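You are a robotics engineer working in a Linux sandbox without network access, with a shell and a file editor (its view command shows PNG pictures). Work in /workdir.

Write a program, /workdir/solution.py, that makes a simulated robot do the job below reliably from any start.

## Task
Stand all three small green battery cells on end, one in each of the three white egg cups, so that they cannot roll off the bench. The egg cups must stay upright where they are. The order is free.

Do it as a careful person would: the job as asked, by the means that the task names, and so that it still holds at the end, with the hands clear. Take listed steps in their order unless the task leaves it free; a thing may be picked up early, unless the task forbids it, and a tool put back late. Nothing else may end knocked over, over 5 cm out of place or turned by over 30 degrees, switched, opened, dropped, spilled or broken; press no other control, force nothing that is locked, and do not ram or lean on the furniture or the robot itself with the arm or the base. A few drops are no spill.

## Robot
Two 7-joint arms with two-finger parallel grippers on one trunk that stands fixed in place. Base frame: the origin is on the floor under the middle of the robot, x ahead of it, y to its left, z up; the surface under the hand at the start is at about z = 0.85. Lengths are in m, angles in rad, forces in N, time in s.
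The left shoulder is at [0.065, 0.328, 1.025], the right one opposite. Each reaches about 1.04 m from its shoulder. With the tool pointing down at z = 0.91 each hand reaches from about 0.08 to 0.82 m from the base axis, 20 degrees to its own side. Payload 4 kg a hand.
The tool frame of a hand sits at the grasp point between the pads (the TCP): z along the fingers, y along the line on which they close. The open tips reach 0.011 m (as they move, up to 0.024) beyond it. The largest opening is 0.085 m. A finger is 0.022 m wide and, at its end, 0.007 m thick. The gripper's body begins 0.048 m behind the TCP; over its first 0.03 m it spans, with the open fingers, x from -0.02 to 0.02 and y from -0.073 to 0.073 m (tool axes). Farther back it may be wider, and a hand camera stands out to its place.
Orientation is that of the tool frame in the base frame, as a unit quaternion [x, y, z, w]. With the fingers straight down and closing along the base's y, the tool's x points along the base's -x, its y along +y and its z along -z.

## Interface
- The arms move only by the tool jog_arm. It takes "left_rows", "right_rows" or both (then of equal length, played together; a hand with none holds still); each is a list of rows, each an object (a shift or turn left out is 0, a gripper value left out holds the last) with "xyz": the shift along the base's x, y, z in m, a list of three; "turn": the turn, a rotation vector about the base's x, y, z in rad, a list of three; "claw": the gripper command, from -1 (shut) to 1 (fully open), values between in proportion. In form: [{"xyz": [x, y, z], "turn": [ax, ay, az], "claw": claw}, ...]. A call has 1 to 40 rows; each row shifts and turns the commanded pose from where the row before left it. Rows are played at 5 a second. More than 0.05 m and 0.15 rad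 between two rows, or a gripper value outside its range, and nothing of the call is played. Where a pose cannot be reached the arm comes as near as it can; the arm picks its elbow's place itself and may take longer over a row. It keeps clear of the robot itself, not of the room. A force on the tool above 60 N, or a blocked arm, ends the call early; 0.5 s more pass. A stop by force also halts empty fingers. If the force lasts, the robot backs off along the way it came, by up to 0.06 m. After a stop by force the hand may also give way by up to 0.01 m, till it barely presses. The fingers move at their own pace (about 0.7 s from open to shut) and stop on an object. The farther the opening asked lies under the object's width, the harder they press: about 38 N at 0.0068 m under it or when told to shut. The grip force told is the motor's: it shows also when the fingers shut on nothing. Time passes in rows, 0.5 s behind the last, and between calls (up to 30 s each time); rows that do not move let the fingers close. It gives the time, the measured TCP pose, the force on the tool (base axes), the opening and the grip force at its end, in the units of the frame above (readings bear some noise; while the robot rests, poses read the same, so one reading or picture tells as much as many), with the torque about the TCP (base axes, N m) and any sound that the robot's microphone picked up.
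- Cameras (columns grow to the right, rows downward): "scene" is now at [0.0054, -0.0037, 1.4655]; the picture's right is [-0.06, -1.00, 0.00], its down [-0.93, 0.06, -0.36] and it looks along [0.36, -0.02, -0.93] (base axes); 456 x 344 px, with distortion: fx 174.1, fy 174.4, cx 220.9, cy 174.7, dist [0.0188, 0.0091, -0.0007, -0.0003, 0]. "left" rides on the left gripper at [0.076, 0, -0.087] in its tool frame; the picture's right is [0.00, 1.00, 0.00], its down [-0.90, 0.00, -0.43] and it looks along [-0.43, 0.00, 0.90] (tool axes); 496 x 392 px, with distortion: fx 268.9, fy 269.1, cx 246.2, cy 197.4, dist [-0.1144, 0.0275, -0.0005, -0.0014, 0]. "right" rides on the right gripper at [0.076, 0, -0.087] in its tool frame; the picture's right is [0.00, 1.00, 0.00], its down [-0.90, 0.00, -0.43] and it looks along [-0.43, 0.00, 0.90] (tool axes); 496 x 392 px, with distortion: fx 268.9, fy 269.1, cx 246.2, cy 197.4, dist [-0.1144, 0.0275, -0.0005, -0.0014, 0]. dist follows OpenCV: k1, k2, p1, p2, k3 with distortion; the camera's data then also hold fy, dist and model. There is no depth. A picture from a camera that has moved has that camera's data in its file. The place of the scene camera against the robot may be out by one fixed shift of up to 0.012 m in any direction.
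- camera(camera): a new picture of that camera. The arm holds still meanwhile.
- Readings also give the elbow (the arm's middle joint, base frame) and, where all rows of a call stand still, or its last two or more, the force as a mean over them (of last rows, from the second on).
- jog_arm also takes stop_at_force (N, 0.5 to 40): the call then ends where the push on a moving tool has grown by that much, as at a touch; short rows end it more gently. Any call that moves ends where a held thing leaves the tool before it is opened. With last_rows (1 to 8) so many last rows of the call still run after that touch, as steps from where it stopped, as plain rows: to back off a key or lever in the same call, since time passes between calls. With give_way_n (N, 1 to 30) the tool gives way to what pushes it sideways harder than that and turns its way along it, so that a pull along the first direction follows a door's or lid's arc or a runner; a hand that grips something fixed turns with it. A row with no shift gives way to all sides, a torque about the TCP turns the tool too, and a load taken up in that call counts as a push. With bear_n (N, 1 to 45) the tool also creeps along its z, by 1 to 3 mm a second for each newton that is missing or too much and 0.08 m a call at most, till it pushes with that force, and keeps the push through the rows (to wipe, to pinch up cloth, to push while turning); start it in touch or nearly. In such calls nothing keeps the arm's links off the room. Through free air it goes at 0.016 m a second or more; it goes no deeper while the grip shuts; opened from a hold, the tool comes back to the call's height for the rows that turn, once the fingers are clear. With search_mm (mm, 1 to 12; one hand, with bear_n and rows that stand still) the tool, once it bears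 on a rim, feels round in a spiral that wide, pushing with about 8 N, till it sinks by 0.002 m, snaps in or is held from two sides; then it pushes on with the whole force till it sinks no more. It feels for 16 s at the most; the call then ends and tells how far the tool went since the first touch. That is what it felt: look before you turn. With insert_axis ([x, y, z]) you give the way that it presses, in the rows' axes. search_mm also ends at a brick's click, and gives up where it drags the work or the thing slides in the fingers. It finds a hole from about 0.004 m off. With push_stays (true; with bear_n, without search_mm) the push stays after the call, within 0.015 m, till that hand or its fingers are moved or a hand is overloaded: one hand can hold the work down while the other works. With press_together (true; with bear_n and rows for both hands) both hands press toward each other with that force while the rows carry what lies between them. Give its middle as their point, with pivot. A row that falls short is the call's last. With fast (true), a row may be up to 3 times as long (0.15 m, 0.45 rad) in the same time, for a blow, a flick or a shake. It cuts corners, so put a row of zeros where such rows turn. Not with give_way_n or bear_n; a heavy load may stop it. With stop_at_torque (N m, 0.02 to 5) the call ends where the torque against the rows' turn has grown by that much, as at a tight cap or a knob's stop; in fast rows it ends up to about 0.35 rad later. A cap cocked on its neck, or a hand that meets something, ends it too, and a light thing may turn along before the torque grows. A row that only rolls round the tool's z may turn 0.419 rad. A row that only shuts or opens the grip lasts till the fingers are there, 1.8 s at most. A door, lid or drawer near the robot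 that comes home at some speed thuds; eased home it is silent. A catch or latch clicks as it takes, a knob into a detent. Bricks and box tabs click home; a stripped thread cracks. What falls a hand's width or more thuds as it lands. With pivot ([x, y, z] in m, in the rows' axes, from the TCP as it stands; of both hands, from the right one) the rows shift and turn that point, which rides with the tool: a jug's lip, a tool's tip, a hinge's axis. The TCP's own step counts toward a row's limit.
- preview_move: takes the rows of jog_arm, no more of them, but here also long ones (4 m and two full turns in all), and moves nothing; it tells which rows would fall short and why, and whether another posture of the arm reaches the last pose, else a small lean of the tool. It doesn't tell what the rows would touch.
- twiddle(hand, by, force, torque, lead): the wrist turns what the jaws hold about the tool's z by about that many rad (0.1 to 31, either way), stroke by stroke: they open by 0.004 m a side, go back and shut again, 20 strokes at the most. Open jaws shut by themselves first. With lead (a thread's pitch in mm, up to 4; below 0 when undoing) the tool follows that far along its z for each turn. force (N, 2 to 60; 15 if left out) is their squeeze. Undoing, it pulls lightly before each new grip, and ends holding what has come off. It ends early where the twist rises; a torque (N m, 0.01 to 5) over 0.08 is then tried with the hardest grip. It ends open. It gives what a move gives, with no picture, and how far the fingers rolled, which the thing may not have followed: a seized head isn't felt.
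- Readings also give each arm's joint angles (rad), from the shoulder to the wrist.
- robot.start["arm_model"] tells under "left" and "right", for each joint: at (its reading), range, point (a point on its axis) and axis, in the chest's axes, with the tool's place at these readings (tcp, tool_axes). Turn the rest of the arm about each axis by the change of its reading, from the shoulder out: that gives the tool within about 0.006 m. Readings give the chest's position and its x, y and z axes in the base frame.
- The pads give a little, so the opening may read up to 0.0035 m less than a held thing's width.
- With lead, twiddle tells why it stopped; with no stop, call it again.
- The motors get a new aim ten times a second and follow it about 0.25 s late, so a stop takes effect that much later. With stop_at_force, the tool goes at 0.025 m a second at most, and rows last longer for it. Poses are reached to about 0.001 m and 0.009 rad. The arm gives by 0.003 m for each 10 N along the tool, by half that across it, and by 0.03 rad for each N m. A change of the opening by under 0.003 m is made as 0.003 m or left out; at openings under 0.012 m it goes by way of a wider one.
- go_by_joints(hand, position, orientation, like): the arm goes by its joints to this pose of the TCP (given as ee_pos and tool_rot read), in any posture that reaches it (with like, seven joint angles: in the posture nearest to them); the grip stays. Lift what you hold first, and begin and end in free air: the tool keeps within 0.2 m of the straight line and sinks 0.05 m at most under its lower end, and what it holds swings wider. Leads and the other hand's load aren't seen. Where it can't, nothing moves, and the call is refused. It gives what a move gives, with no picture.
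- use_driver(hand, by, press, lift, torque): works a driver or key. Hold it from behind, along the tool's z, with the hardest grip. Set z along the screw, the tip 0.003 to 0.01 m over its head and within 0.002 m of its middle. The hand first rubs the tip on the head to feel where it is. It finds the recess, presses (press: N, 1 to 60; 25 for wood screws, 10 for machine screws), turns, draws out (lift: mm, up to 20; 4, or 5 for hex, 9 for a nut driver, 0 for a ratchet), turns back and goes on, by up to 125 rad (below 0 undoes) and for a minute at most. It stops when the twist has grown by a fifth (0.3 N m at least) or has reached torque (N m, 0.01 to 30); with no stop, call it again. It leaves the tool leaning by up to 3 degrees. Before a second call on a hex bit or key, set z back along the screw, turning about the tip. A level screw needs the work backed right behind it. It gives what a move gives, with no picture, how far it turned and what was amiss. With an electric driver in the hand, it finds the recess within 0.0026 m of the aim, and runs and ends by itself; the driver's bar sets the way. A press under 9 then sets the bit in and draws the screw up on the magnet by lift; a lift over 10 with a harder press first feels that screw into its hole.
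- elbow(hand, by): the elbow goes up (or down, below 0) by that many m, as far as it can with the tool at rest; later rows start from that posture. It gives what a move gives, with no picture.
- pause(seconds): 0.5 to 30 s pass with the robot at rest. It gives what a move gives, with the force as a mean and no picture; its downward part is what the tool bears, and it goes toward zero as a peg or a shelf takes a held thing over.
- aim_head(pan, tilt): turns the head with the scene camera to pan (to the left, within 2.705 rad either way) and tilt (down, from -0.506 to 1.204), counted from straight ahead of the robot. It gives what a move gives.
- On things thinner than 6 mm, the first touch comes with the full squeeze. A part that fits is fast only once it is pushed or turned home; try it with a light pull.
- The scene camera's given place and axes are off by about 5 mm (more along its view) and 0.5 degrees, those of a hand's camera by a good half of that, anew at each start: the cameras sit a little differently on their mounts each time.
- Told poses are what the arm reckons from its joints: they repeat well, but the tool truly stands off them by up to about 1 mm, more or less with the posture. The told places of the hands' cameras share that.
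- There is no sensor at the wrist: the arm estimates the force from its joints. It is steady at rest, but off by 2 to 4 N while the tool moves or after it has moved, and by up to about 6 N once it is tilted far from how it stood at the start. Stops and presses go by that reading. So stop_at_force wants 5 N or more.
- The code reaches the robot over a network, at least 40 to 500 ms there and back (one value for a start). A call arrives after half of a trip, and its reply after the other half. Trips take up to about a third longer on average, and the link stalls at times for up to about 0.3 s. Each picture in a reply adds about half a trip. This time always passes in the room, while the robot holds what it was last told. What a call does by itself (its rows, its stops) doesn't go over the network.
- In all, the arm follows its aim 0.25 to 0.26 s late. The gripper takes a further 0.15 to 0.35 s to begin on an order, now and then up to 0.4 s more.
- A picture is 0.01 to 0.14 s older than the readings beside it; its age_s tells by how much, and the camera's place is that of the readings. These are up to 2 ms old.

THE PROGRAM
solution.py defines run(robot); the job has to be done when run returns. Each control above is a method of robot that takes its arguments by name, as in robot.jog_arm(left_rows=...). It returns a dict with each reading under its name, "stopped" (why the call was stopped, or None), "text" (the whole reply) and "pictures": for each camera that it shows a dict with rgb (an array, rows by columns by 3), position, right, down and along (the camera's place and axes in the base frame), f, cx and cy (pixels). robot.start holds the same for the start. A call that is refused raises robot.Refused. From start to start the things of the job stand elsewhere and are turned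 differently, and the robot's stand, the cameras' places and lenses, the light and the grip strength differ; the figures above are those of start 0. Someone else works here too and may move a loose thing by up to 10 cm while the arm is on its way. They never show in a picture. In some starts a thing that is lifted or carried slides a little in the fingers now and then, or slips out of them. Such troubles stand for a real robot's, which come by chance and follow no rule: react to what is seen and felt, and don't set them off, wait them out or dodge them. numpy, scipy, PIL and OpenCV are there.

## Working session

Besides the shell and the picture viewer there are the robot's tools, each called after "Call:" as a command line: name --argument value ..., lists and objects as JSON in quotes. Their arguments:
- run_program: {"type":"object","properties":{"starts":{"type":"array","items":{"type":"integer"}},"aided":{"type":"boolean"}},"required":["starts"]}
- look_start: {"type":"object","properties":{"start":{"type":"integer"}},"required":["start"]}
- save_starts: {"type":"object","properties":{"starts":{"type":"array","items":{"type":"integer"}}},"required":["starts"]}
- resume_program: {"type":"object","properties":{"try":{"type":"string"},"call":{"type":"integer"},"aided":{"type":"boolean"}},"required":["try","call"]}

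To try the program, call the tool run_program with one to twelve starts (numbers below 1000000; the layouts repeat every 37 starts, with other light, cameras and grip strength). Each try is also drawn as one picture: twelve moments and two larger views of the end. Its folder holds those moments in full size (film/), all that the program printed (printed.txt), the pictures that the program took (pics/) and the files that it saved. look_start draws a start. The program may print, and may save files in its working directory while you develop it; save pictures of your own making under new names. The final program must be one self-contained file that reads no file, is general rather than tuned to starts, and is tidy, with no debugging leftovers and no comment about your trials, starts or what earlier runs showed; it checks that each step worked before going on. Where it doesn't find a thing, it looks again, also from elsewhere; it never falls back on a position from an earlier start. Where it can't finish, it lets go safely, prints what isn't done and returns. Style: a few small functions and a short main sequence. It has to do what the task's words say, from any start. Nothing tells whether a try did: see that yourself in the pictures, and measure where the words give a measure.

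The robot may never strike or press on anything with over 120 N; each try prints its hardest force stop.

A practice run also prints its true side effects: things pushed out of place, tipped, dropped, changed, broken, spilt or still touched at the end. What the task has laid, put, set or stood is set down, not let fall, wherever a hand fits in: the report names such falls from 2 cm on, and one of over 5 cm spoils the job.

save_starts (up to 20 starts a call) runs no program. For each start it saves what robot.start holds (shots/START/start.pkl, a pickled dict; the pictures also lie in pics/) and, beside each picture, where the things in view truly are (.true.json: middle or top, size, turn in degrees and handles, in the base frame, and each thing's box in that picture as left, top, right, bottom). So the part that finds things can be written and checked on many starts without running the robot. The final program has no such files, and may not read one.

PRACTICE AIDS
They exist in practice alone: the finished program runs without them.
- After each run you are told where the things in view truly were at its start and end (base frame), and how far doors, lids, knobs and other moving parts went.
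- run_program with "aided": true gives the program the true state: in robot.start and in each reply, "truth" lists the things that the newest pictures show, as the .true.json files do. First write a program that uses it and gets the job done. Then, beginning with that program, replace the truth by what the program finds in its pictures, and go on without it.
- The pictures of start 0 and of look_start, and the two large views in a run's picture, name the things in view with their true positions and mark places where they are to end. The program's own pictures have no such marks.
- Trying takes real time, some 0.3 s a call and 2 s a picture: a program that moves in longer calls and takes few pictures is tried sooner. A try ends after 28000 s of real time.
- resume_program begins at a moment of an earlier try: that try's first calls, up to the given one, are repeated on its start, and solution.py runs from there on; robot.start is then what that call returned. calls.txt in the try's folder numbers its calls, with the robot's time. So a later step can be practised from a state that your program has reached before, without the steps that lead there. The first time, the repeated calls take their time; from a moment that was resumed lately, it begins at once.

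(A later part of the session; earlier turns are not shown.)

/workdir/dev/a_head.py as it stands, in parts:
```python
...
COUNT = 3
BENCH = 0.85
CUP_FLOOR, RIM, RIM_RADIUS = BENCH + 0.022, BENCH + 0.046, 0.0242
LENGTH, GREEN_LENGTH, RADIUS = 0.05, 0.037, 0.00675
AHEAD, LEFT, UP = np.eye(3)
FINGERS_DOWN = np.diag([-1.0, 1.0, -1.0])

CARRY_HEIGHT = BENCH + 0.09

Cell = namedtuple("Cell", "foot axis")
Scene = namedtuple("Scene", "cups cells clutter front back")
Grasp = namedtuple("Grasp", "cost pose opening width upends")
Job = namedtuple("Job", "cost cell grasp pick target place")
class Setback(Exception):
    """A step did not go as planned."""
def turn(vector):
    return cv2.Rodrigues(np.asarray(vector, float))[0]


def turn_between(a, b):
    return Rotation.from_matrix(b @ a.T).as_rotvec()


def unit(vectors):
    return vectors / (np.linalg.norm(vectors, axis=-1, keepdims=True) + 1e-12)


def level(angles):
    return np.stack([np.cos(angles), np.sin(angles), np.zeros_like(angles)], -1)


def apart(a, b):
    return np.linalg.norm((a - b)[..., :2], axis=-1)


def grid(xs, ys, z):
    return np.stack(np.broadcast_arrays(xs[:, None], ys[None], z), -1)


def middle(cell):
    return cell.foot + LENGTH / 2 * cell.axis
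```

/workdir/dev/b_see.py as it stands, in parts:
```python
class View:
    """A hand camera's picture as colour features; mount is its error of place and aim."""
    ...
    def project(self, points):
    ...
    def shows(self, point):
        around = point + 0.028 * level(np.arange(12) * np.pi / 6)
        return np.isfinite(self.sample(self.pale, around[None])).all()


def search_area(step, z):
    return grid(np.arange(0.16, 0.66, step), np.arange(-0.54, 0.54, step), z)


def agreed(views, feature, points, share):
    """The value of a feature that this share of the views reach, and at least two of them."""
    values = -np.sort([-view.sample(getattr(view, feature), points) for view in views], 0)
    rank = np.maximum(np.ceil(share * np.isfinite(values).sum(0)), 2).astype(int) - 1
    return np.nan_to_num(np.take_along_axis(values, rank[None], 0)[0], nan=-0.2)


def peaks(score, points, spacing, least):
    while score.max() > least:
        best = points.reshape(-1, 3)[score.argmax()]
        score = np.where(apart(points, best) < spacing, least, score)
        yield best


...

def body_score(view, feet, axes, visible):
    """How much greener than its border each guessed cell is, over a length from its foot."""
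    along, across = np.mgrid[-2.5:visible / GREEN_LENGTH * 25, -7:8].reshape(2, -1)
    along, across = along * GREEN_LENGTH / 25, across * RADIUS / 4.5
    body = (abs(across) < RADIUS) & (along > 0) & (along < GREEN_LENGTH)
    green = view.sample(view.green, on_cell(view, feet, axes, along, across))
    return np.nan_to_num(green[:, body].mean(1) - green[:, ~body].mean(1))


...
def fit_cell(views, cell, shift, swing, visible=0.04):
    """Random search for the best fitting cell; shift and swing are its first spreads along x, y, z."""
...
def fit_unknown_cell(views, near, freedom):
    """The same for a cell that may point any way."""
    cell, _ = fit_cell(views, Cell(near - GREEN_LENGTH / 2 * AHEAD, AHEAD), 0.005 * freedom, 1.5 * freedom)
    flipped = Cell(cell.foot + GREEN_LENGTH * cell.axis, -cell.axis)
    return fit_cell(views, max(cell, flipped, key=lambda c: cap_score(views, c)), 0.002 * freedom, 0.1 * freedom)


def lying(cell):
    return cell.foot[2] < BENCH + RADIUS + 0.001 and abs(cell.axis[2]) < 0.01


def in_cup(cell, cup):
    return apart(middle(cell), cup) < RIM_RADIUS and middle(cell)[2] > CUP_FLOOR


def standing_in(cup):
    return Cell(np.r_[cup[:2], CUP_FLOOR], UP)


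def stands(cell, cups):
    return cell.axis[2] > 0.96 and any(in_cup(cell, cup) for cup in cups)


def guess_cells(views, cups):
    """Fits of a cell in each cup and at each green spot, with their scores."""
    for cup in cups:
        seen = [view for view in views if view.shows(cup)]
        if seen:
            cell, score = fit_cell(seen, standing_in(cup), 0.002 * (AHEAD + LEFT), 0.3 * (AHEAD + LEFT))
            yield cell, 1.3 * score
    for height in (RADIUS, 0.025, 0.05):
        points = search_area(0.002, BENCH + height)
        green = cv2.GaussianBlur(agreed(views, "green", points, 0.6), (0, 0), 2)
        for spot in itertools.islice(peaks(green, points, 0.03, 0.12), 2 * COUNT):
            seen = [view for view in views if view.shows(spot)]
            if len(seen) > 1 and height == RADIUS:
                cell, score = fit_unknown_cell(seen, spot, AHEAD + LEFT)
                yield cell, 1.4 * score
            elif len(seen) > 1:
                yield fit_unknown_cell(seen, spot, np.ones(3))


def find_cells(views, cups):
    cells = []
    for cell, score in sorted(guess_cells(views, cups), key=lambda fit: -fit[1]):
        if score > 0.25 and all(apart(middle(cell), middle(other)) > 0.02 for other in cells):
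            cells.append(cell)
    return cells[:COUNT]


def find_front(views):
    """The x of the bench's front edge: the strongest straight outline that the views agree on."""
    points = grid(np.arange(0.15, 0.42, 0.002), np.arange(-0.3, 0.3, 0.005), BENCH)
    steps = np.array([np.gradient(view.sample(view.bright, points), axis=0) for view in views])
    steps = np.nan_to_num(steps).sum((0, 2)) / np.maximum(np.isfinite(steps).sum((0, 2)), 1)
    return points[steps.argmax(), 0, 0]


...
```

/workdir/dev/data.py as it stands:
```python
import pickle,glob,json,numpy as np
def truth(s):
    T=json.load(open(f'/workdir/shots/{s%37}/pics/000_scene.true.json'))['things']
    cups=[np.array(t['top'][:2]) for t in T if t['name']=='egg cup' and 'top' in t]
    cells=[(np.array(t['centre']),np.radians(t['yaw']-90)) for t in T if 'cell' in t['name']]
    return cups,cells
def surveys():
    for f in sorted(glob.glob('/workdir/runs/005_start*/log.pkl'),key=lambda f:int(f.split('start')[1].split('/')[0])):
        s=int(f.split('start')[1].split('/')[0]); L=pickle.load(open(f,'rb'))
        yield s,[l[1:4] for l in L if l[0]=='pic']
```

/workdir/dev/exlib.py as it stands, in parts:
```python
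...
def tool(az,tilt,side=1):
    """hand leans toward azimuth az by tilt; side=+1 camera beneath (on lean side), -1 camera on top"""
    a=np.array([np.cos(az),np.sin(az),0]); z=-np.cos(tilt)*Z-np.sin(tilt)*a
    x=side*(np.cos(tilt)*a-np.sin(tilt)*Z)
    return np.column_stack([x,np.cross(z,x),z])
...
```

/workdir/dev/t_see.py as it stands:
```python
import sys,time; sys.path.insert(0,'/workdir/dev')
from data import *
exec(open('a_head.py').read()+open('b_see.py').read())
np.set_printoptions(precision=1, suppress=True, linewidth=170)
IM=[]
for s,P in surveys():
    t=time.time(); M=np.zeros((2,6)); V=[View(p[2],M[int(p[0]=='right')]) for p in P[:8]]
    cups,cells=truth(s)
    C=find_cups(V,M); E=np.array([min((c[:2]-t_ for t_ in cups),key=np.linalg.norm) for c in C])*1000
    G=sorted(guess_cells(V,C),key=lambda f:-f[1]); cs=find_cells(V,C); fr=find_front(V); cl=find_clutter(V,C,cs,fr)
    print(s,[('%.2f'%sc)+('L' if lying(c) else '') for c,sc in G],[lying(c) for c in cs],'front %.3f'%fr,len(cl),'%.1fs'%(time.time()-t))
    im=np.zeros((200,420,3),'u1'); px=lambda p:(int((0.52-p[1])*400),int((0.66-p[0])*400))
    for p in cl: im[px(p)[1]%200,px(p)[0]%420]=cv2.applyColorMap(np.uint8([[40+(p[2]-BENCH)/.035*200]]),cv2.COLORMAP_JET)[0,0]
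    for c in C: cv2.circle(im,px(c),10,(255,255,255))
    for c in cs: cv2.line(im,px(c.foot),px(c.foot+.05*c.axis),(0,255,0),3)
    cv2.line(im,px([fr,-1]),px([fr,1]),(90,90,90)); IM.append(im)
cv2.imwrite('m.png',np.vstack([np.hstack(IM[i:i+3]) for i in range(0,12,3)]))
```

View /workdir/dev/m.png

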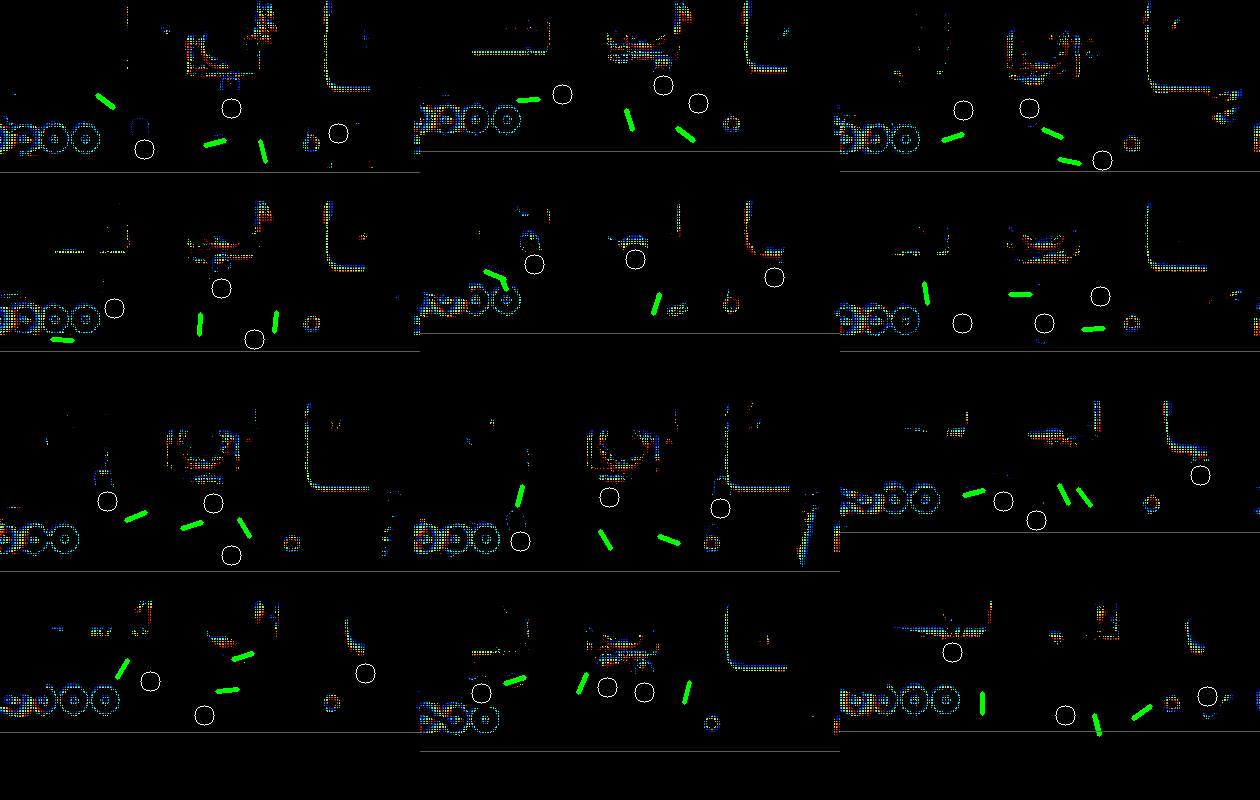

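```bash
cd /workdir/dev; python - <<'E'
s=open('b_see.py').read()
a=s.index('def guess_cells'); b=s.index('def find_front')
s=s[:a]+'''def guess_cells(views, cups):
    """Fits of a cell in each cup and at each green spot, as (credit, cell, views that see it)."""
    for cup in cups:
        seen = [view for view in views if view.shows(cup)]
        if seen:
            cell, score = fit_cell(seen, standing_in(cup), 0.002 * LEVEL, 0.3 * LEVEL)
            yield 1.3 * score, cell, seen
    for height, freedom, trust in ((RADIUS, LEVEL, 1.4), (0.025, ANYWHERE, 1), (0.05, ANYWHERE, 1)):
        points = search_area(0.002, BENCH + height)
        green = cv2.GaussianBlur(agreed(views, "green", points, 0.6), (0, 0), 2)
        for spot in itertools.islice(peaks(green, points, 0.03, 0.12), 2 * COUNT):
            seen = [view for view in views if view.shows(spot)]
            if len(seen) > 1:
                cell, score = fit_unknown_cell(seen, spot, freedom)
                if lying(cell) or middle(cell)[2] > BENCH + 0.014:
                    yield trust * score, cell, seen


def find_cells(views, cups):
    """The best guesses; each is painted out of the views, so that no cell is found twice."""
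    cells = []
    for _, cell, seen in sorted(guess_cells(views, cups), key=lambda guess: -guess[0]):
        if len(cells) < COUNT and np.mean([body_score(v, cell.foot[None], cell.axis[None]) for v in seen]) > 0.2:
            cells.append(cell)
            for view in views:
                ends = view.project(cell.foot + np.outer([0, GREEN_LENGTH], cell.axis)).T
                width = view.picture["f"] * 3 * RADIUS / np.linalg.norm(cell.foot - view.place()[0])
                cv2.line(view.green, *ends.clip(-9999, 9999).astype(int), -0.2, int(width) + 1)
    return cells


'''+s[b:]
s=s.replace("def body_score(view, feet, axes, visible):","def body_score(view, feet, axes, visible=0.04):")
open('b_see.py','w').write(s)
s=open('a_head.py').read()
s=s.replace("AHEAD, LEFT, UP = np.eye(3)\n","AHEAD, LEFT, UP = np.eye(3)\nLEVEL, ANYWHERE = AHEAD + LEFT, np.ones(3)\n")
open('a_head.py','w').write(s)
s=open('t_see.py').read()
s=s.replace("key=lambda f:-f[1]","key=lambda f:-f[0]").replace("for c,sc in G","for sc,c,_ in G").replace("[lying(c) for c in cs]","[round(1000*min(apart(middle(c),t[0]) for t in cells)) for c in cs]")
open('t_see.py','w').write(s)
E
python t_see.py | cut -c1-150
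cat > c_arm.py <<'E'
def oriented(lean, twist):
    """The fingers-down hand, twisted about the vertical and then leant by a level rotation vector."""
    return turn(lean) @ turn(twist * UP) @ FINGERS_DOWN


def lean_and_twist(rot):
    axis = np.cross(rot[:, 2], UP)
    lean = unit(axis) * np.arctan2(np.linalg.norm(axis), -rot[2, 2])
    rest = turn(-lean) @ rot @ FINGERS_DOWN
    return lean, np.arctan2(rest[1, 0], rest[0, 0])


def line(start, goal, step=0.03, long_way=False):
    """Poses from start to goal, at most step metres and 3.2 times as many radians apart."""
    (lean0, twist0), (lean1, twist1) = lean_and_twist(start[1]), lean_and_twist(goal[1])
    twist = (twist1 - twist0 + np.pi) % (2 * np.pi) - np.pi
    twist -= long_way * np.copysign(2 * np.pi, twist)
    shift, lean = goal[0] - start[0], lean1 - lean0
    count = int(max(np.linalg.norm(shift), np.hypot(np.linalg.norm(lean), twist) / 3.2) / step) + 1
    return [(start[0] + f * shift, oriented(lean0 + f * lean, twist0 + f * twist))
            for f in np.arange(1, count + 1) / count]


def shifted(pose, by):
    return pose[0] + by, pose[1]


def as_rows(poses):
    return [{"xyz": (b[0] - a[0]).tolist(), "turn": turn_between(a[1], b[1]).tolist()}
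            for a, b in zip(poses, poses[1:])]


def hand_boxes(opening):
    """The +y half of the hand as (low, high) corners in the tool's axes; the finger comes first."""
    y = opening / 2
    return np.array([[(-0.011, y, -0.012), (0.011, y + 0.009, tip_reach(opening))],
                     [(-0.018, 0, -0.045), (0.018, y + 0.035, -0.012)],
                     [(-0.020, 0, -0.100), (0.020, 0.063 + y / 4, -0.035)],
                     [(-0.057, 0, -0.125), (0.000, 0.025, -0.080)],
                     [(0.0000, 0, -0.125), (0.100, 0.017, -0.085)],
                     [(0.0000, 0, -0.168), (0.072, 0.046, -0.133)],
                     [(-0.042, 0, -0.350), (0.042, 0.042, -0.100)]])


def tip_reach(opening):
    return 0.0247 - 1.5 * opening ** 2


def corners(boxes):
    half = np.concatenate([boxes[:, ends, range(3)] for ends in itertools.product((0, 1), repeat=3)])
    return np.vstack([half, half * (1, -1, 1)])


def extent(pose, points):
    """The largest x and the least z of points that ride with the tool."""
    placed = pose[0] + points @ pose[1].T
    return np.array([placed[:, 0].max(), placed[:, 2].min()])


class Arm:
    def __init__(self, robot, name, mount):
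        self.robot, self.name, self.mount = robot, name, mount
        self.side = 1 if name == "left" else -1
        self.model = {key: np.array(value, float) for key, value in robot.start["arm_model"][name].items()}
        self.chest = np.array(robot.start["chest position"])
        self.note(robot.start)
        self.aim = self.pose

    def note(self, reply):
        self.pose = (np.array(reply[self.name + "_ee_pos"]),
                     Rotation.from_quat(reply[self.name + "_tool_rot"]).as_matrix())
        self.joints = np.array(reply[self.name + "_joint angles"])
        self.opening = reply[self.name + "_opening"]
        return reply["stopped"]

    def forward(self, joints):
        """The tool's pose and each joint's point and axis."""
        model, rot, shift, points, axes = self.model, np.eye(3), self.chest, [], []
        for point, axis, angle in zip(model["point"], model["axis"], joints - model["at"]):
            points.append(rot @ point + shift)
            axes.append(rot @ axis)
            rot = rot @ turn(axis * angle)
            shift = points[-1] - rot @ point
        return rot @ model["tcp"] + shift, rot @ model["tool_axes"].T, np.array(points), np.array(axes)

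    def strain(self, joints, poses, back):
        """How near the joints come to their limits, and the arm to the furniture; and the last joints."""
        (low, high), worst = self.model["range"].T, 0
        for position, orientation in poses + poses[-1:]:
            tcp, rot, points, axes = self.forward(joints)
            jacobian = np.vstack([np.cross(axes, tcp - points).T, axes.T])
            error = np.r_[position - tcp, turn_between(rot, orientation)]
            joints = joints + jacobian.T @ np.linalg.solve(jacobian @ jacobian.T + 1e-4 * np.eye(6), error)
            spare = min(*(joints - low), *(high - joints), joints[3] - 0.3)
            worst = max(worst, shortfall(spare, 0.3, 9) + shortfall(back - points[3, 0], 0.1, 20)
                        + shortfall(points[3, 2] - BENCH - 0.1, 0.1, 20)
                        + shortfall(apart(points[5], self.chest) - 0.1, 0.05, 9))
        return worst, joints

    def route(self, start, joints, goal, back, riders):
        """The easier way round to a goal, with the riders no farther out or down than need be."""
        ends = np.array([extent(start, riders), extent(goal, riders)])
        farthest, lowest = max(back - 0.03, *ends[:, 0]), min(CARRY_HEIGHT - 0.01, *ends[:, 1])
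        ways = []
        for long_way in (False, True):
            poses = [start]
            for pose in line(start, goal, 0.04, long_way):
                x, z = extent(pose, riders)
                poses += line(poses[-1], shifted(pose, [min(0, farthest - x), 0, max(0, lowest - z)]), 0.045)
            cost, last = self.strain(joints, poses, back)
            ways.append((cost + 0.02 * len(poses), poses[1:], last))
            if cost < 1:
                break
        return min(ways, key=lambda way: way[0])

    def can_follow(self, poses):
        poses = [self.aim] + poses[::-(len(poses) // 40 + 1)][::-1]
        try:
            return "short" not in self.robot.preview_move(**{self.name + "_rows": as_rows(poses)})["text"]
        except self.robot.Refused:
            return False

    def follow(self, poses, **options):
        """Play the poses; tells why the arm stopped early, if it did."""
        for first in range(0, len(poses), 40):
            part = poses[first:first + 40]
            stopped = self.note(self.robot.jog_arm(**{self.name + "_rows": as_rows([self.aim] + part)}, **options))
            self.aim = self.pose if stopped else part[-1]
            if stopped:
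                return stopped
        return None

    def slide(self, goal):
        stopped = self.follow(line(self.aim, goal))
        if stopped:
            raise Setback(stopped)

    def travel(self, goal, back=np.inf, load=()):
        riders = np.vstack([corners(hand_boxes(self.opening)), *load])
        stopped = self.follow(self.route(self.aim, self.joints, goal, back, riders)[1])
        if stopped:
            raise Setback(stopped)

    def lower(self, goal, beyond):
        """Go down to a goal and that far beyond it, or until a touch; tells the height above it."""
        near, end = shifted(goal, 0.01 * UP), shifted(goal, -beyond * UP)
        self.follow(line(self.aim, near, 0.005) + line(near, end, 0.002), stop_at_force=6)
        return self.pose[0][2] - goal[0][2]

    def grip(self, opening):
        claw = float(np.clip(opening / 0.0427 - 1, -1, 1))
        self.note(self.robot.jog_arm(**{self.name + "_rows": [{"claw": claw}]}))

    def look(self):
        return View(self.robot.camera(camera=self.name)["pictures"][self.name], self.mount)

E
cat > d_plan.py <<'E'
def shortfall(value, enough, at_zero):
    """A cost that sets in below enough and has grown to at_zero where the value is zero."""
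    return at_zero * max(0, 1 - value / enough) ** 2


def make_grasp(cost, azimuth, tilt, skew=0, camera_up=True, upends=False):
    """A grip on a cell that lies along x with its foot at the origin.

    The hand leans by tilt toward azimuth; skew is an angle that the closing fingers take out.
    """
    azimuth, tilt, skew = np.radians([azimuth, tilt, skew])
    width = LENGTH if abs(np.sin(azimuth)) > 0.5 else 2 * RADIUS
    toward = level(azimuth + skew)
    rot = oriented(tilt * np.cross(UP, toward), azimuth + skew + np.pi * (not camera_up))
    depth = RADIUS - 0.001
    corner = (0.041 if upends else LENGTH / 2) * AHEAD + depth / np.tan(2 * tilt) * toward - depth * UP
    position = corner - tip_reach(width) * rot[:, 2] + 0.011 * rot[:, 0] * np.sign(rot[2, 0])
    return Grasp(cost, (position, rot), width * 1.1 + 0.009 + 0.03 * abs(skew), width, upends)


def upending_grasps():
    return [make_grasp(abs(tilt - 45) / 20, 0, tilt, upends=True) for tilt in (35, 45, 55)]


def moving_grasps():
    sides = itertools.product((0, 180), (15, 30, 45), (0, -20, 20), (True, False))
    ends = itertools.product((90, 270), (30, 45), (0,), (True, False))
    return [make_grasp(abs(skew) / 10 + (azimuth % 180) / 45 + (not camera_up) / 2, azimuth, tilt, skew, camera_up)
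            for azimuth, tilt, skew, camera_up in (*sides, *ends) if camera_up or tilt < 45]


def hand_poses(cell, grasp):
    """The poses in which the hand has this grip on the cell: one if it lies, else one all round it."""
    frame = turn(np.arctan2(cell.axis[1], cell.axis[0]) * UP) @ turn(-np.arcsin(cell.axis[2].clip(-1, 1)) * LEFT)
    for roll in [0] if lying(cell) else np.arange(24) * np.pi / 12:
        rot = frame @ turn(roll * AHEAD)
        yield cell.foot + rot @ grasp.pose[0], rot @ grasp.pose[1]


def hover(pose, cell):
    return shifted(pose, (CARRY_HEIGHT - cell.foot[2]) * UP)


def obstacles(scene, but_cell, but_cup=None):
    """Points on all that the hand must miss, each repeated down to the bench."""
    ring = level(np.arange(20) * np.pi / 10)
    tops = [scene.clutter] + [cup + RIM_RADIUS * ring for cup in scene.cups if cup is not but_cup]
    tops += [cell.foot + along * cell.axis + RADIUS * (ring[::4] + UP * lying(cell))
             for cell in scene.cells if cell is not but_cell for along in np.linspace(0, LENGTH, 6)]
    points = np.vstack([np.vstack(tops) - drop * UP for drop in np.arange(0, 0.07, 0.012)])
    return points[points[:, 2] > BENCH + 0.002]


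def crowding(pose, opening, points, back):
    """The cost of the hand being near the furniture, the bench or an obstacle."""
    boxes = hand_boxes(opening)
    x, z = extent(pose, corners(boxes[1:]))
    cost = shortfall(back - x, 0.02, 3) + shortfall(back - x + 0.012, 0.012, 40) + shortfall(z - BENCH, 0.012, 40)
    if cost < TOO_COSTLY:
        local = (points[apart(points, pose[0]) < 0.2] - pose[0]) @ pose[1]
        local[:, 1] = abs(local[:, 1])
        outside = np.maximum(boxes[:, :1] - local, local - boxes[:, 1:])
        gaps = np.linalg.norm(np.maximum(outside, 0), axis=2) + np.minimum(outside.max(2), 0)
        cost += shortfall(gaps[0].min(initial=1), 0.008, 10) + shortfall(gaps[1:].min(initial=1), 0.014, 16)
    return cost


def picks(scene, cell, grasps):
    points = obstacles(scene, cell)
    for grasp in grasps:
        for pose in hand_poses(cell, grasp):
            cost = grasp.cost + crowding(pose, grasp.opening, points, scene.back)
            if cost < TOO_COSTLY:
                yield cost, grasp, pose


def standing_jobs(scene, cell):
    """All ways to stand this cell in a cup that holds no other."""
    rank = sum(other.foot[1] < cell.foot[1] for other in scene.cells if other is not cell
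               and not stands(other, scene.cups))
    cups = [cup for cup in sorted(scene.cups, key=lambda cup: cup[1])
            if not any(in_cup(other, cup) for other in scene.cells if other is not cell)]
    for cost, grasp, pick in picks(scene, cell, upending_grasps()):
        for k, cup in enumerate(cups):
            points, target = obstacles(scene, cell, cup), standing_in(cup)
            for place in hand_poses(target, grasp):
                more = abs(k - rank) + crowding(place, grasp.opening, points, scene.back)
                yield Job(cost + more, cell, grasp, pick, target, place)


def roomy_places(scene, cell):
    """Ways for this cell to lie elsewhere, clear of other things and easy to upend."""
    points, grasp = obstacles(scene, cell), upending_grasps()[1]
    spots = grid(np.arange(scene.front + 0.045, scene.back, 0.02), np.arange(-0.24, 0.25, 0.03), BENCH + RADIUS)
    for spot in spots.reshape(-1, 3):
        room = shortfall(apart(points, spot).min() - 0.025, 0.025, 20) + shortfall(spot[0] - scene.front, 0.09, 8)
        for axis in level(np.radians(np.arange(80, 281, 20))) if room < 6 else ():
            target = Cell(spot - LENGTH / 2 * axis, axis)
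            cost = room + abs(axis[1]) + 6 * apart(spot, middle(cell))
            cost += crowding(next(hand_poses(target, grasp)), grasp.opening + 0.01, points, scene.back - 0.01)
            if cost < 10:
                yield cost, target


def moving_jobs(scene, cell):
    """All ways to lay this cell down somewhere better."""
    points, places = obstacles(scene, cell), list(roomy_places(scene, cell))
    for cost, grasp, pick in sorted(picks(scene, cell, moving_grasps()), key=lambda way: way[0])[:12]:
        for more, target in places:
            place = next(hand_poses(target, grasp))
            more += MOVING_COST + crowding(place, grasp.opening, points, scene.back)
            yield Job(cost + more, cell, grasp, pick, target, place)


def load(pose, cell):
    """The ends of a held cell in the tool's axes."""
    return (cell.foot + np.outer([0, LENGTH], cell.axis) - RADIUS * UP * lying(cell) - pose[0]) @ pose[1]


def rehearse(arm, job, back, approaches):
    """The cost of the job for this arm's joints, and the poses that it would pass."""
    hand = corners(hand_boxes(job.grasp.opening))
    above, over = hover(job.pick, job.cell), hover(job.place, job.target)
    if (arm, id(job.pick)) not in approaches:
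        approaches[arm, id(job.pick)] = arm.route(arm.aim, arm.joints, above, back, hand)
    cost, poses, joints = approaches[arm, id(job.pick)]
    if cost > TOO_COSTLY:
        return np.inf, None
    dip, descent = line(above, job.pick) + line(job.pick, above), line(over, job.place)
    dip_cost, joints = arm.strain(joints, dip, back)
    carry_cost, carry, joints = arm.route(above, joints, over, back, np.vstack([hand, load(job.pick, job.cell)]))
    cost += job.cost + dip_cost + carry_cost + arm.strain(joints, descent, back)[0]
    return cost, poses + dip + carry + descent


def best_job(arms, jobs, back):
    """The cheapest (cost, arm, job) that the robot itself finds in reach."""
    rehearsed, approaches = [], {}
    for job in sorted((job for job in jobs if job.cost < TOO_COSTLY), key=lambda job: job.cost)[:400]:
        if sum(way[0] < job.cost + 3 for way in rehearsed) > 5:
            break
        rehearsed += [(*rehearse(arm, job, back, approaches), arm, job) for arm in arms]
    for cost, poses, arm, job in sorted(rehearsed, key=lambda way: way[0])[:20]:
        if cost < TOO_COSTLY and arm.can_follow(poses):
            return cost, arm, job
    return np.inf, None, None


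def plan(arms, scene):
    loose = [cell for cell in scene.cells if not stands(cell, scene.cups)]
    best = best_job(arms, [job for cell in loose for job in standing_jobs(scene, cell)], scene.back)
    if best[0] > MOVING_COST:
        jobs = [job for cell in loose if lying(cell) for job in moving_jobs(scene, cell)]
        best = min(best, best_job(arms, jobs, scene.back), key=lambda way: way[0])
    return best[1:]

E
sed -i 's/^CARRY_HEIGHT = BENCH + 0.09/CARRY_HEIGHT = BENCH + 0.09\nMOVING_COST, TOO_COSTLY = 7, 40/' a_head.py
cat > t_plan.py <<'E'
import sys,time; sys.path.insert(0,'/workdir/dev')
from data import *
exec(''.join(open(f).read() for f in ('a_head.py','b_see.py','c_arm.py','d_plan.py')))
np.set_printoptions(precision=2, suppress=True, linewidth=190)
class Rob:
    Refused=ValueError
    def preview_move(s,**k): return dict(text='ok')
def scene_of(s):
    T=json.load(open(f'/workdir/shots/{s}/pics/000_scene.true.json'))['things']
    lid=[t for t in T if t['name'] in('churn lid',)][0]['centre']; d=np.array([lid[0]-.547,lid[1]-.01,0])
    cups,cells=truth(s); cups=[np.r_[c,RIM] for c in cups]; cells=[Cell(np.r_[c[:2],BENCH+RADIUS]-.025*level(a),level(a)) for c,a in cells]
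    ring=level(np.arange(40)*np.pi/20)
    cl=[d+[.3,-.21,.88]+.019*ring]+[d+[.31,.356+.07*k,.858]+.034*ring for k in range(3)]
    cl+=[d+grid(np.array([.465]),np.arange(-.075,.095,.005),.875)[0],d+grid(np.array([.43]),np.arange(-.55,-.26,.005),.885)[0]]
    return Scene(cups,cells,np.vstack(cl),.23+d[0],max(p[0] for p in cups+[middle(c) for c in cells])+.01),d
def parked(s):
    r=Rob(); r.start=pickle.load(open(f'/workdir/shots/{s}/start.pkl','rb')); arms=[]
    for n in ('left','right'):
        a=Arm(r,n,np.zeros(6)); a.aim=(np.array([.28,.55*a.side,1.12]),oriented(np.zeros(3),1.25*np.pi*a.side))
        a.joints=a.strain(np.array([-.78,0.01,0,1.57,0,1.57,0]),[a.aim]*5,9)[1]; arms.append(a)
    return arms
if __name__=='__main__':
  for s in map(int,sys.argv[1:]):
    sc,d=scene_of(s); arms=parked(s); out=[]; t=time.time()
    for k in range(9):
        loose=[c for c in sc.cells if not stands(c,sc.cups)]
        if not loose: break
        arm,job=plan(arms,sc)
        if job is None: out.append('FAIL'); break
        cost=rehearse(arm,job,sc.back,{})[0]
        az=lambda p:int(np.degrees(np.arctan2(-p[1][1,2],-p[1][0,2]))%360); tl=lambda p:round(np.degrees(np.arccos(-p[1][2,2])))
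        out.append('%s%s %.0f/%.0f %d@%d>%d%s'%(arm.name[0],'U' if job.grasp.upends else 'm' if job.grasp.width<.02 else 'E',job.cost,cost,tl(job.pick),az(job.pick),az(job.place),'' if job.grasp.opening<.03 or job.grasp.width>.02 else 'sk'))
        sc=sc._replace(cells=[job.target if c is job.cell else c for c in sc.cells])
    print(s,'back %.2f'%(sc.back-d[0]),' | '.join(out),'%.0fs'%(time.time()-t),flush=True)
E
export OMP_NUM_THREADS=1; time python t_plan.py 0 1 2
```

```text
2 ['0.81L', '0.80L', '0.77L', '0.14', '0.12', '0.08'] [3, 2, 1] front 0.228 1741 3.5s
3 ['0.81L', '0.74L', '0.67L', '0.34', '0.09', '0.05', '0.04'] [4, 2, 1] front 0.280 1731 3.0s
4 ['0.75L', '0.61L', '0.57L', '0.08', '0.07', '0.06'] [2, 4, 1] front 0.230 1636 3.8s
5 ['0.80L', '0.77L', '0.73L', '0.20', '0.09', '0.07'] [3, 0, 2] front 0.280 1489 3.4s
8 ['0.85L', '0.59L', '0.46', '0.43L', '0.41', '0.38', '0.30', '0.23', '0.14', '0.13', '0.10'] [1, 2, 1] front 0.326 1128 3.8s
9 ['0.98L', '0.74L', '0.59L', '0.11', '0.09', '0.05'] [2, 1, 1] front 0.280 1352 3.3s
11 ['0.78L', '0.75L', '0.75L', '0.09', '0.09', '0.07'] [0, 1, 2] front 0.230 1442 3.4s
15 ['0.81L', '0.79L', '0.75L', '0.21', '0.06', '0.05'] [3, 2, 1] front 0.230 1673 3.5s
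17 ['0.83L', '0.81L', '0.80L', '0.59L', '0.36', '0.30', '0.29', '0.11', '0.10'] [2, 1, 1] front 0.328 1362 3.7s
21 ['0.94L', '0.84L', '0.74L', '0.41', '0.21', '0.06', '0.02'] [2, 1, 2] front 0.328 1170 3.2s
22 ['0.80L', '0.76L', '0.73L', '0.16', '0.10', '0.08'] [3, 2, 2] front 0.282 1354 3.3s
24 ['0.83L', '0.80L', '0.75L', '0.38', '0.09', '0.06'] [2, 1, 1] front 0.330 1375 3.1s
0 back 0.40 rU 1/1 35@281>164 | rm 8/9 15@289>180 | rU 0/7 35@180>120 | rm 10/11 15@226>199sk | rU 0/2 35@180>270 8s
1 back 0.43 rU 0/1 45@126>120 | rm 7/8 30@180>180 | rU 0/2 35@180>120 | lm 8/9 30@214>280 | lm 8/9 15@100>180 | rU 0/1 35@180>180 11s
2 back 0.41 lU 0/3 35@194>104 | rm 8/9 15@284>180 | rm 7/7 15@180>180 | rm 7/7 15@180>180 | rm 7/7 15@180>180 | rm 7/7 15@180>180 | rm 7/7 15@180>180 | rm 7/7 15@180>180 | rm 7/7 15@180>180 28s
real	0m46.524s
user	0m46.432s
sys	0m0.068s
```

```bash
cd /workdir/dev; python - <<'E'
s=open('d_plan.py').read()
a=s.index('def best_job')
s=s[:a]+'''def feasible(arms, jobs, back):
    """The jobs that the robot itself finds in reach, the cheapest first, as (cost, arm, job)."""
    waiting = sorted((job for job in jobs if job.cost < TOO_COSTLY), key=lambda job: -job.cost)[-500:]
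    rehearsed, approaches, previews = [], {}, 0
    while (waiting or rehearsed) and previews < 20:
        if waiting and not (rehearsed and rehearsed[-1][0] < waiting[-1].cost + 3):
            job = waiting.pop()
            ways = [(*rehearse(arm, job, back, approaches), arm, job) for arm in arms]
            rehearsed = sorted(rehearsed + [way for way in ways if way[0] < TOO_COSTLY], key=lambda way: -way[0])
            continue
        cost, poses, arm, job = rehearsed.pop()
        previews += 1
        if arm.can_follow(poses):
            yield cost, arm, job


def best_standing(arms, scene, cell):
    return next(feasible(arms, standing_jobs(scene, cell), scene.back), (np.inf, None, None))


def best_moving(arms, scene, cell):
    """A move after which the cell can be stood up, at the cost of both."""
    tried = []
    for cost, arm, job in feasible(arms, moving_jobs(scene, cell), scene.back):
        if all(apart(job.target.foot, way[2].target.foot) > 0.05 for way in tried):
            later = scene._replace(cells=[job.target if other is cell else other for other in scene.cells])
            tried.append((cost + best_standing(arms, later, job.target)[0], arm, job))
            if tried[-1][0] < cost + MOVING_COST or len(tried) > 3:
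                break
    return min(tried, key=lambda way: way[0], default=(np.inf, None, None))


def plan(arms, scene):
    """The arm and the job to do next, or None for both."""
    loose = [cell for cell in scene.cells if not stands(cell, scene.cups)]
    ways = [(np.inf, None, None)] + [best_standing(arms, scene, cell) for cell in loose]
    if min(way[0] for way in ways) > MOVING_COST + 3:
        ways += [best_moving(arms, scene, cell) for cell in loose if lying(cell)]
    return min(ways, key=lambda way: way[0])[1:]

'''
open('d_plan.py','w').write(s)
E
export OMP_NUM_THREADS=1; (python t_plan.py $(seq 0 2 26) > p0.txt &  python t_plan.py $(seq 1 2 26) > p1.txt; wait); sort -n p0.txt p1.txt
```

```text
0 back 0.40 rU 1/1 35@281>164 | rm 10/11 15@226>199sk | rU 0/3 35@180>164 | rm 8/10 15@289>180 | lU 0/4 35@180>240 8s
1 back 0.43 rU 0/1 45@126>149 | rm 7/8 30@180>180 | rU 0/3 35@180>149 | lm 8/10 30@214>80 | rU 0/1 45@260>180 12s
2 back 0.41 lU 0/3 35@194>164 | rm 8/9 15@284>180 | lU 0/3 35@180>194 | FAIL 7s
3 back 0.41 lU 0/1 45@197>180 | lm 9/10 15@52>180 | lU 0/2 45@180>164 | rE 23/24 45@181>109 | lU 0/1 45@199>210 3s
4 back 0.40 rE 10/12 45@197>149 | rU 0/1 45@240>180 | rm 9/12 30@247>280 | rU 1/2 35@100>164 | lm 8/11 30@259>180 | rU 0/2 35@180>120 19s
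5 back 0.40 lU 0/1 35@180>180 | rE 11/13 30@262>109 | lU 0/2 45@199>135 | lU 21/23 35@86>240 24s
6 back 0.43 lm 7/8 15@52>180 | rU 0/1 35@180>164 | lm 7/8 15@1>180 | lU 0/1 45@180>164 | FAIL 5s
7 back 0.40 lU 0/2 35@173>180 | rm 10/10 30@168>80 | rU 0/6 35@260>135 | lm 12/13 15@122>280 | lU 1/7 35@100>89 6s
8 back 0.42 lU 1/1 35@105>164 | lm 8/9 15@163>80 | rU 0/1 45@260>180 | lE 14/17 30@156>270 | rU 0/1 45@180>164 4s
9 back 0.39 lU 0/1 35@93>164 | rm 12/13 30@189>180 | rU 0/1 45@180>164 | lE 13/14 30@181>270 | rU 1/1 35@180>149 6s
10 back 0.42 lU 0/1 45@213>164 | lm 9/10 45@98>199sk | lU 0/2 45@180>164 | FAIL 2s
11 back 0.42 rE 10/12 45@203>130 | rU 0/1 45@220>180 | lm 9/11 30@109>80 | rU 0/1 35@260>164 | lm 13/13 15@190>160sk | rU 0/2 35@180>135 14s
12 back 0.42 rU 0/1 45@262>164 | rU 0/1 45@144>180 | lE 9/10 30@174>89 | rU 0/2 45@180>164 2s
13 back 0.43 lU 0/1 45@193>164 | lU 0/1 45@181>180 | rm 14/15 45@221>160sk | rU 0/1 45@180>164 1s
14 back 0.40 rU 3/4 35@290>135 | rU 5/6 35@185>240 | lm 15/15 30@141>260sk | lU 0/2 35@100>89 2s
15 back 0.43 lU 1/6 35@249>135 | lm 8/9 30@212>80 | rU 0/2 35@260>180 | rm 21/24 30@185>100sk | lU 0/3 55@260>89 6s
16 back 0.40 lU 0/3 45@243>194 | lm 8/10 30@231>180 | lU 0/2 35@180>164 | rm 9/10 30@148>280 | lU 0/4 35@100>210 10s
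17 back 0.38 rm 11/13 15@206>280 | lU 0/1 45@100>164 | lm 10/11 15@217>80 | rU 0/2 45@260>164 | lm 15/17 30@122>100sk | rU 0/2 45@260>164 3s
18 back 0.43 lU 0/1 45@122>164 | rm 7/8 15@293>180 | rU 0/1 35@180>180 | lm 11/14 15@133>280sk | rU 0/1 45@119>270 8s
19 back 0.40 rU 6/8 35@179>164 | rm 8/9 15@300>180 | rU 0/1 45@180>180 | lm 8/8 15@69>180 | lU 0/1 35@180>164 4s
20 back 0.44 lU 1/3 35@218>164 | rm 7/8 15@324>180 | rU 0/2 35@180>164 | rm 10/10 45@166>199sk | rU 0/1 45@180>164 15s
21 back 0.43 rm 8/9 15@274>80 | rU 0/1 45@260>164 | lm 14/15 30@148>80 | rU 0/1 45@260>164 | rE 24/25 45@195>270 | lU 0/3 45@180>135 7s
22 back 0.42 rm 10/11 30@166>280 | lU 0/1 35@100>164 | rm 20/20 45@154>99 | rU 0/1 45@280>164 | FAIL 5s
23 back 0.43 rU 0/1 35@271>164 | lU 0/2 45@211>149 | FAIL 1s
24 back 0.44 rU 0/1 45@181>180 | lU 0/2 45@194>164 | rm 7/8 15@305>180 | lU 0/1 45@180>164 2s
25 back 0.43 lU 0/1 45@167>180 | lm 8/8 30@182>180 | lU 0/1 45@180>164 | lm 8/9 30@234>80 | rU 0/1 45@260>180 4s
26 back 0.43 rU 0/1 45@138>164 | rU 0/1 45@172>180 | lU 0/3 45@205>164 0s
```

```bash
cd /workdir/dev; cat > t_dbg.py <<'E'
from t_plan import *
for s in (2,6,10,22,23,3,21,15):
    sc,d=scene_of(s); cell=max(sc.cells,key=lambda c:middle(c)[0]); pts=obstacles(sc,cell); R=[]
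    for g in moving_grasps():
        p=next(hand_poses(cell,g)); x,z=extent(p,corners(hand_boxes(g.opening)[1:]))
        R.append((round((x-middle(cell)[0])*1000),round(np.degrees(np.arccos(-p[1][2,2]))),int(np.degrees(np.arctan2(-p[1][1,2],-p[1][0,2]))%360),round(g.opening*1000),round(crowding(p,g.opening,pts,9))))
    print(s,(middle(cell)-d)[:2],'back %.3f'%(sc.back-d[0]),sorted(R)[:5])
E
python t_dbg.py
```

```text
2 [0.4  0.31] back 0.413 [(26, 45, 215, 34, 1), (34, 30, 215, 34, 6), (36, 45, 145, 64, 0), (41, 30, 215, 34, 0), (42, 15, 215, 34, 0)]
6 [0.42 0.26] back 0.428 [(16, 45, 157, 34, 32), (24, 30, 157, 34, 10), (30, 45, 137, 24, 14), (36, 15, 157, 34, 1), (40, 30, 137, 24, 0)]
10 [0.41 0.28] back 0.422 [(30, 45, 219, 34, 29), (31, 45, 149, 64, 21), (38, 30, 149, 64, 0), (39, 30, 219, 34, 1), (40, 30, 219, 34, 1)]
22 [0.41 0.28] back 0.417 [(18, 45, 198, 64, 15), (26, 30, 198, 64, 15), (41, 45, 128, 34, 20), (43, 30, 198, 64, 15), (49, 30, 128, 34, 0)]
23 [0.42 0.31] back 0.430 [(28, 45, 153, 64, 0), (32, 45, 223, 34, 18), (35, 30, 153, 64, 0), (41, 30, 223, 34, 0), (41, 30, 223, 34, 5)]
3 [0.36 0.3 ] back 0.406 [(4, 45, 181, 64, 12), (8, 30, 181, 64, 15), (40, 30, 181, 64, 15), (55, 45, 112, 34, 0), (58, 45, 252, 34, 23)]
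21 [0.42 0.01] back 0.428 [(16, 45, 195, 64, 0), (24, 30, 195, 64, 0), (43, 30, 195, 64, 0), (43, 45, 126, 34, 0), (51, 30, 125, 34, 0)]
15 [0.42 0.27] back 0.428 [(3, 45, 185, 34, 21), (7, 45, 165, 24, 21), (8, 30, 185, 34, 6), (16, 30, 165, 24, 3), (26, 45, 145, 34, 4)]
```

```bash
cd /workdir/dev; python - <<'E'
s=open('c_arm.py').read()
a=s.index("    y = opening / 2\n"); b=s.index("                     [(-0.057")
s=s[:a]+'''    y, tip = opening / 2, tip_reach(opening)
    return np.array([[(-0.011, y, tip - 0.038), (0.011, y + 0.009, tip)],
                     [(-0.020, 0, -0.048), (0.020, y + 0.016, tip - 0.037)],
                     [(-0.014, 0, -0.048), (0.014, y + 0.034, tip - 0.043)],
                     [(-0.020, 0, -0.100), (0.020, 0.063 + y / 4, -0.048)],
'''+s[b:]
open('c_arm.py','w').write(s)
s=open('d_plan.py').read()
s=s.replace("(0, -20, 20)","(0, -18, 18, -35, 35)")
s=s.replace("shortfall(back - x, 0.02, 3) + shortfall(back - x + 0.012, 0.012, 40)","shortfall(back - x, 0.02, 4) + shortfall(back - x + 0.015, 0.015, 40)")
open('d_plan.py','w').write(s)
E
python t_dbg.py
export OMP_NUM_THREADS=1; (python t_plan.py $(seq 0 2 26) > p0.txt &  python t_plan.py $(seq 1 2 26) > p1.txt; wait); sort -n p0.txt p1.txt | grep -E 'FAIL| [12][0-9]/[23]|/1[6-9]'
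```

```text
2 [0.4  0.31] back 0.413 [(7, 45, 199, 42, 0), (16, 30, 199, 42, 0), (20, 45, 217, 33, 1), (26, 45, 145, 64, 0), (30, 30, 217, 33, 6)]
6 [0.42 0.26] back 0.428 [(3, 45, 172, 42, 3), (9, 30, 172, 42, 0), (9, 45, 155, 33, 14), (18, 30, 155, 33, 0), (24, 45, 137, 24, 14)]
10 [0.41 0.28] back 0.422 [(10, 45, 204, 42, 19), (19, 30, 204, 42, 0), (21, 45, 149, 64, 20), (24, 45, 221, 33, 13), (29, 30, 149, 64, 0)]
22 [0.41 0.28] back 0.417 [(9, 45, 198, 64, 5), (18, 30, 198, 64, 9), (22, 45, 143, 42, 16), (31, 30, 143, 42, 0), (37, 45, 126, 33, 20)]
23 [0.42 0.31] back 0.430 [(13, 45, 208, 42, 14), (17, 45, 153, 64, 0), (22, 30, 208, 42, 0), (26, 30, 153, 64, 0), (27, 45, 225, 33, 18)]
3 [0.36 0.3 ] back 0.406 [(4, 45, 181, 64, 1), (6, 30, 181, 64, 4), (37, 45, 127, 42, 0), (40, 30, 181, 64, 4), (41, 45, 237, 42, 25)]
21 [0.42 0.01] back 0.428 [(8, 45, 195, 64, 0), (17, 30, 195, 64, 0), (23, 45, 140, 42, 0), (33, 30, 140, 42, 0), (39, 45, 123, 33, 0)]
15 [0.42 0.27] back 0.428 [(2, 45, 183, 33, 22), (5, 45, 165, 24, 21), (6, 30, 183, 33, 6), (7, 45, 200, 42, 20), (12, 30, 165, 24, 3)]
2 back 0.41 lU 0/3 35@194>164 | rU 6/6 35@284>149 | rm 28/30 30@199>285sk | rU 0/1 45@140>164 4s
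5 back 0.40 rU 0/1 35@180>164 | rE 11/13 30@262>89 | rU 0/2 35@180>135 | rm 18/18 30@230>244sk | lU 0/2 35@100>240 32s
6 back 0.43 lm 7/8 15@52>180 | rU 0/1 35@180>164 | lm 7/8 15@1>180 | lU 0/1 45@180>164 | rm 15/16 30@172>215sk | rU 0/2 45@180>194 12s
15 back 0.43 lU 0/6 35@249>135 | lm 8/9 30@212>80 | rU 0/2 35@260>164 | rm 18/20 30@165>280 | lU 0/3 35@100>270 14s
17 back 0.38 lE 10/11 30@126>230 | lU 0/1 45@140>164 | rm 10/11 15@206>80 | rU 0/2 45@260>164 | lm 16/17 15@138>75sk | rU 0/1 45@220>164 9s
22 back 0.42 rm 11/12 45@154>99 | rU 0/1 45@280>164 | rm 9/13 45@166>99 | rU 0/1 45@280>164 | rE 19/20 45@198>209 | lm 7/10 15@119>180 | rU 0/1 45@180>225 23s
```

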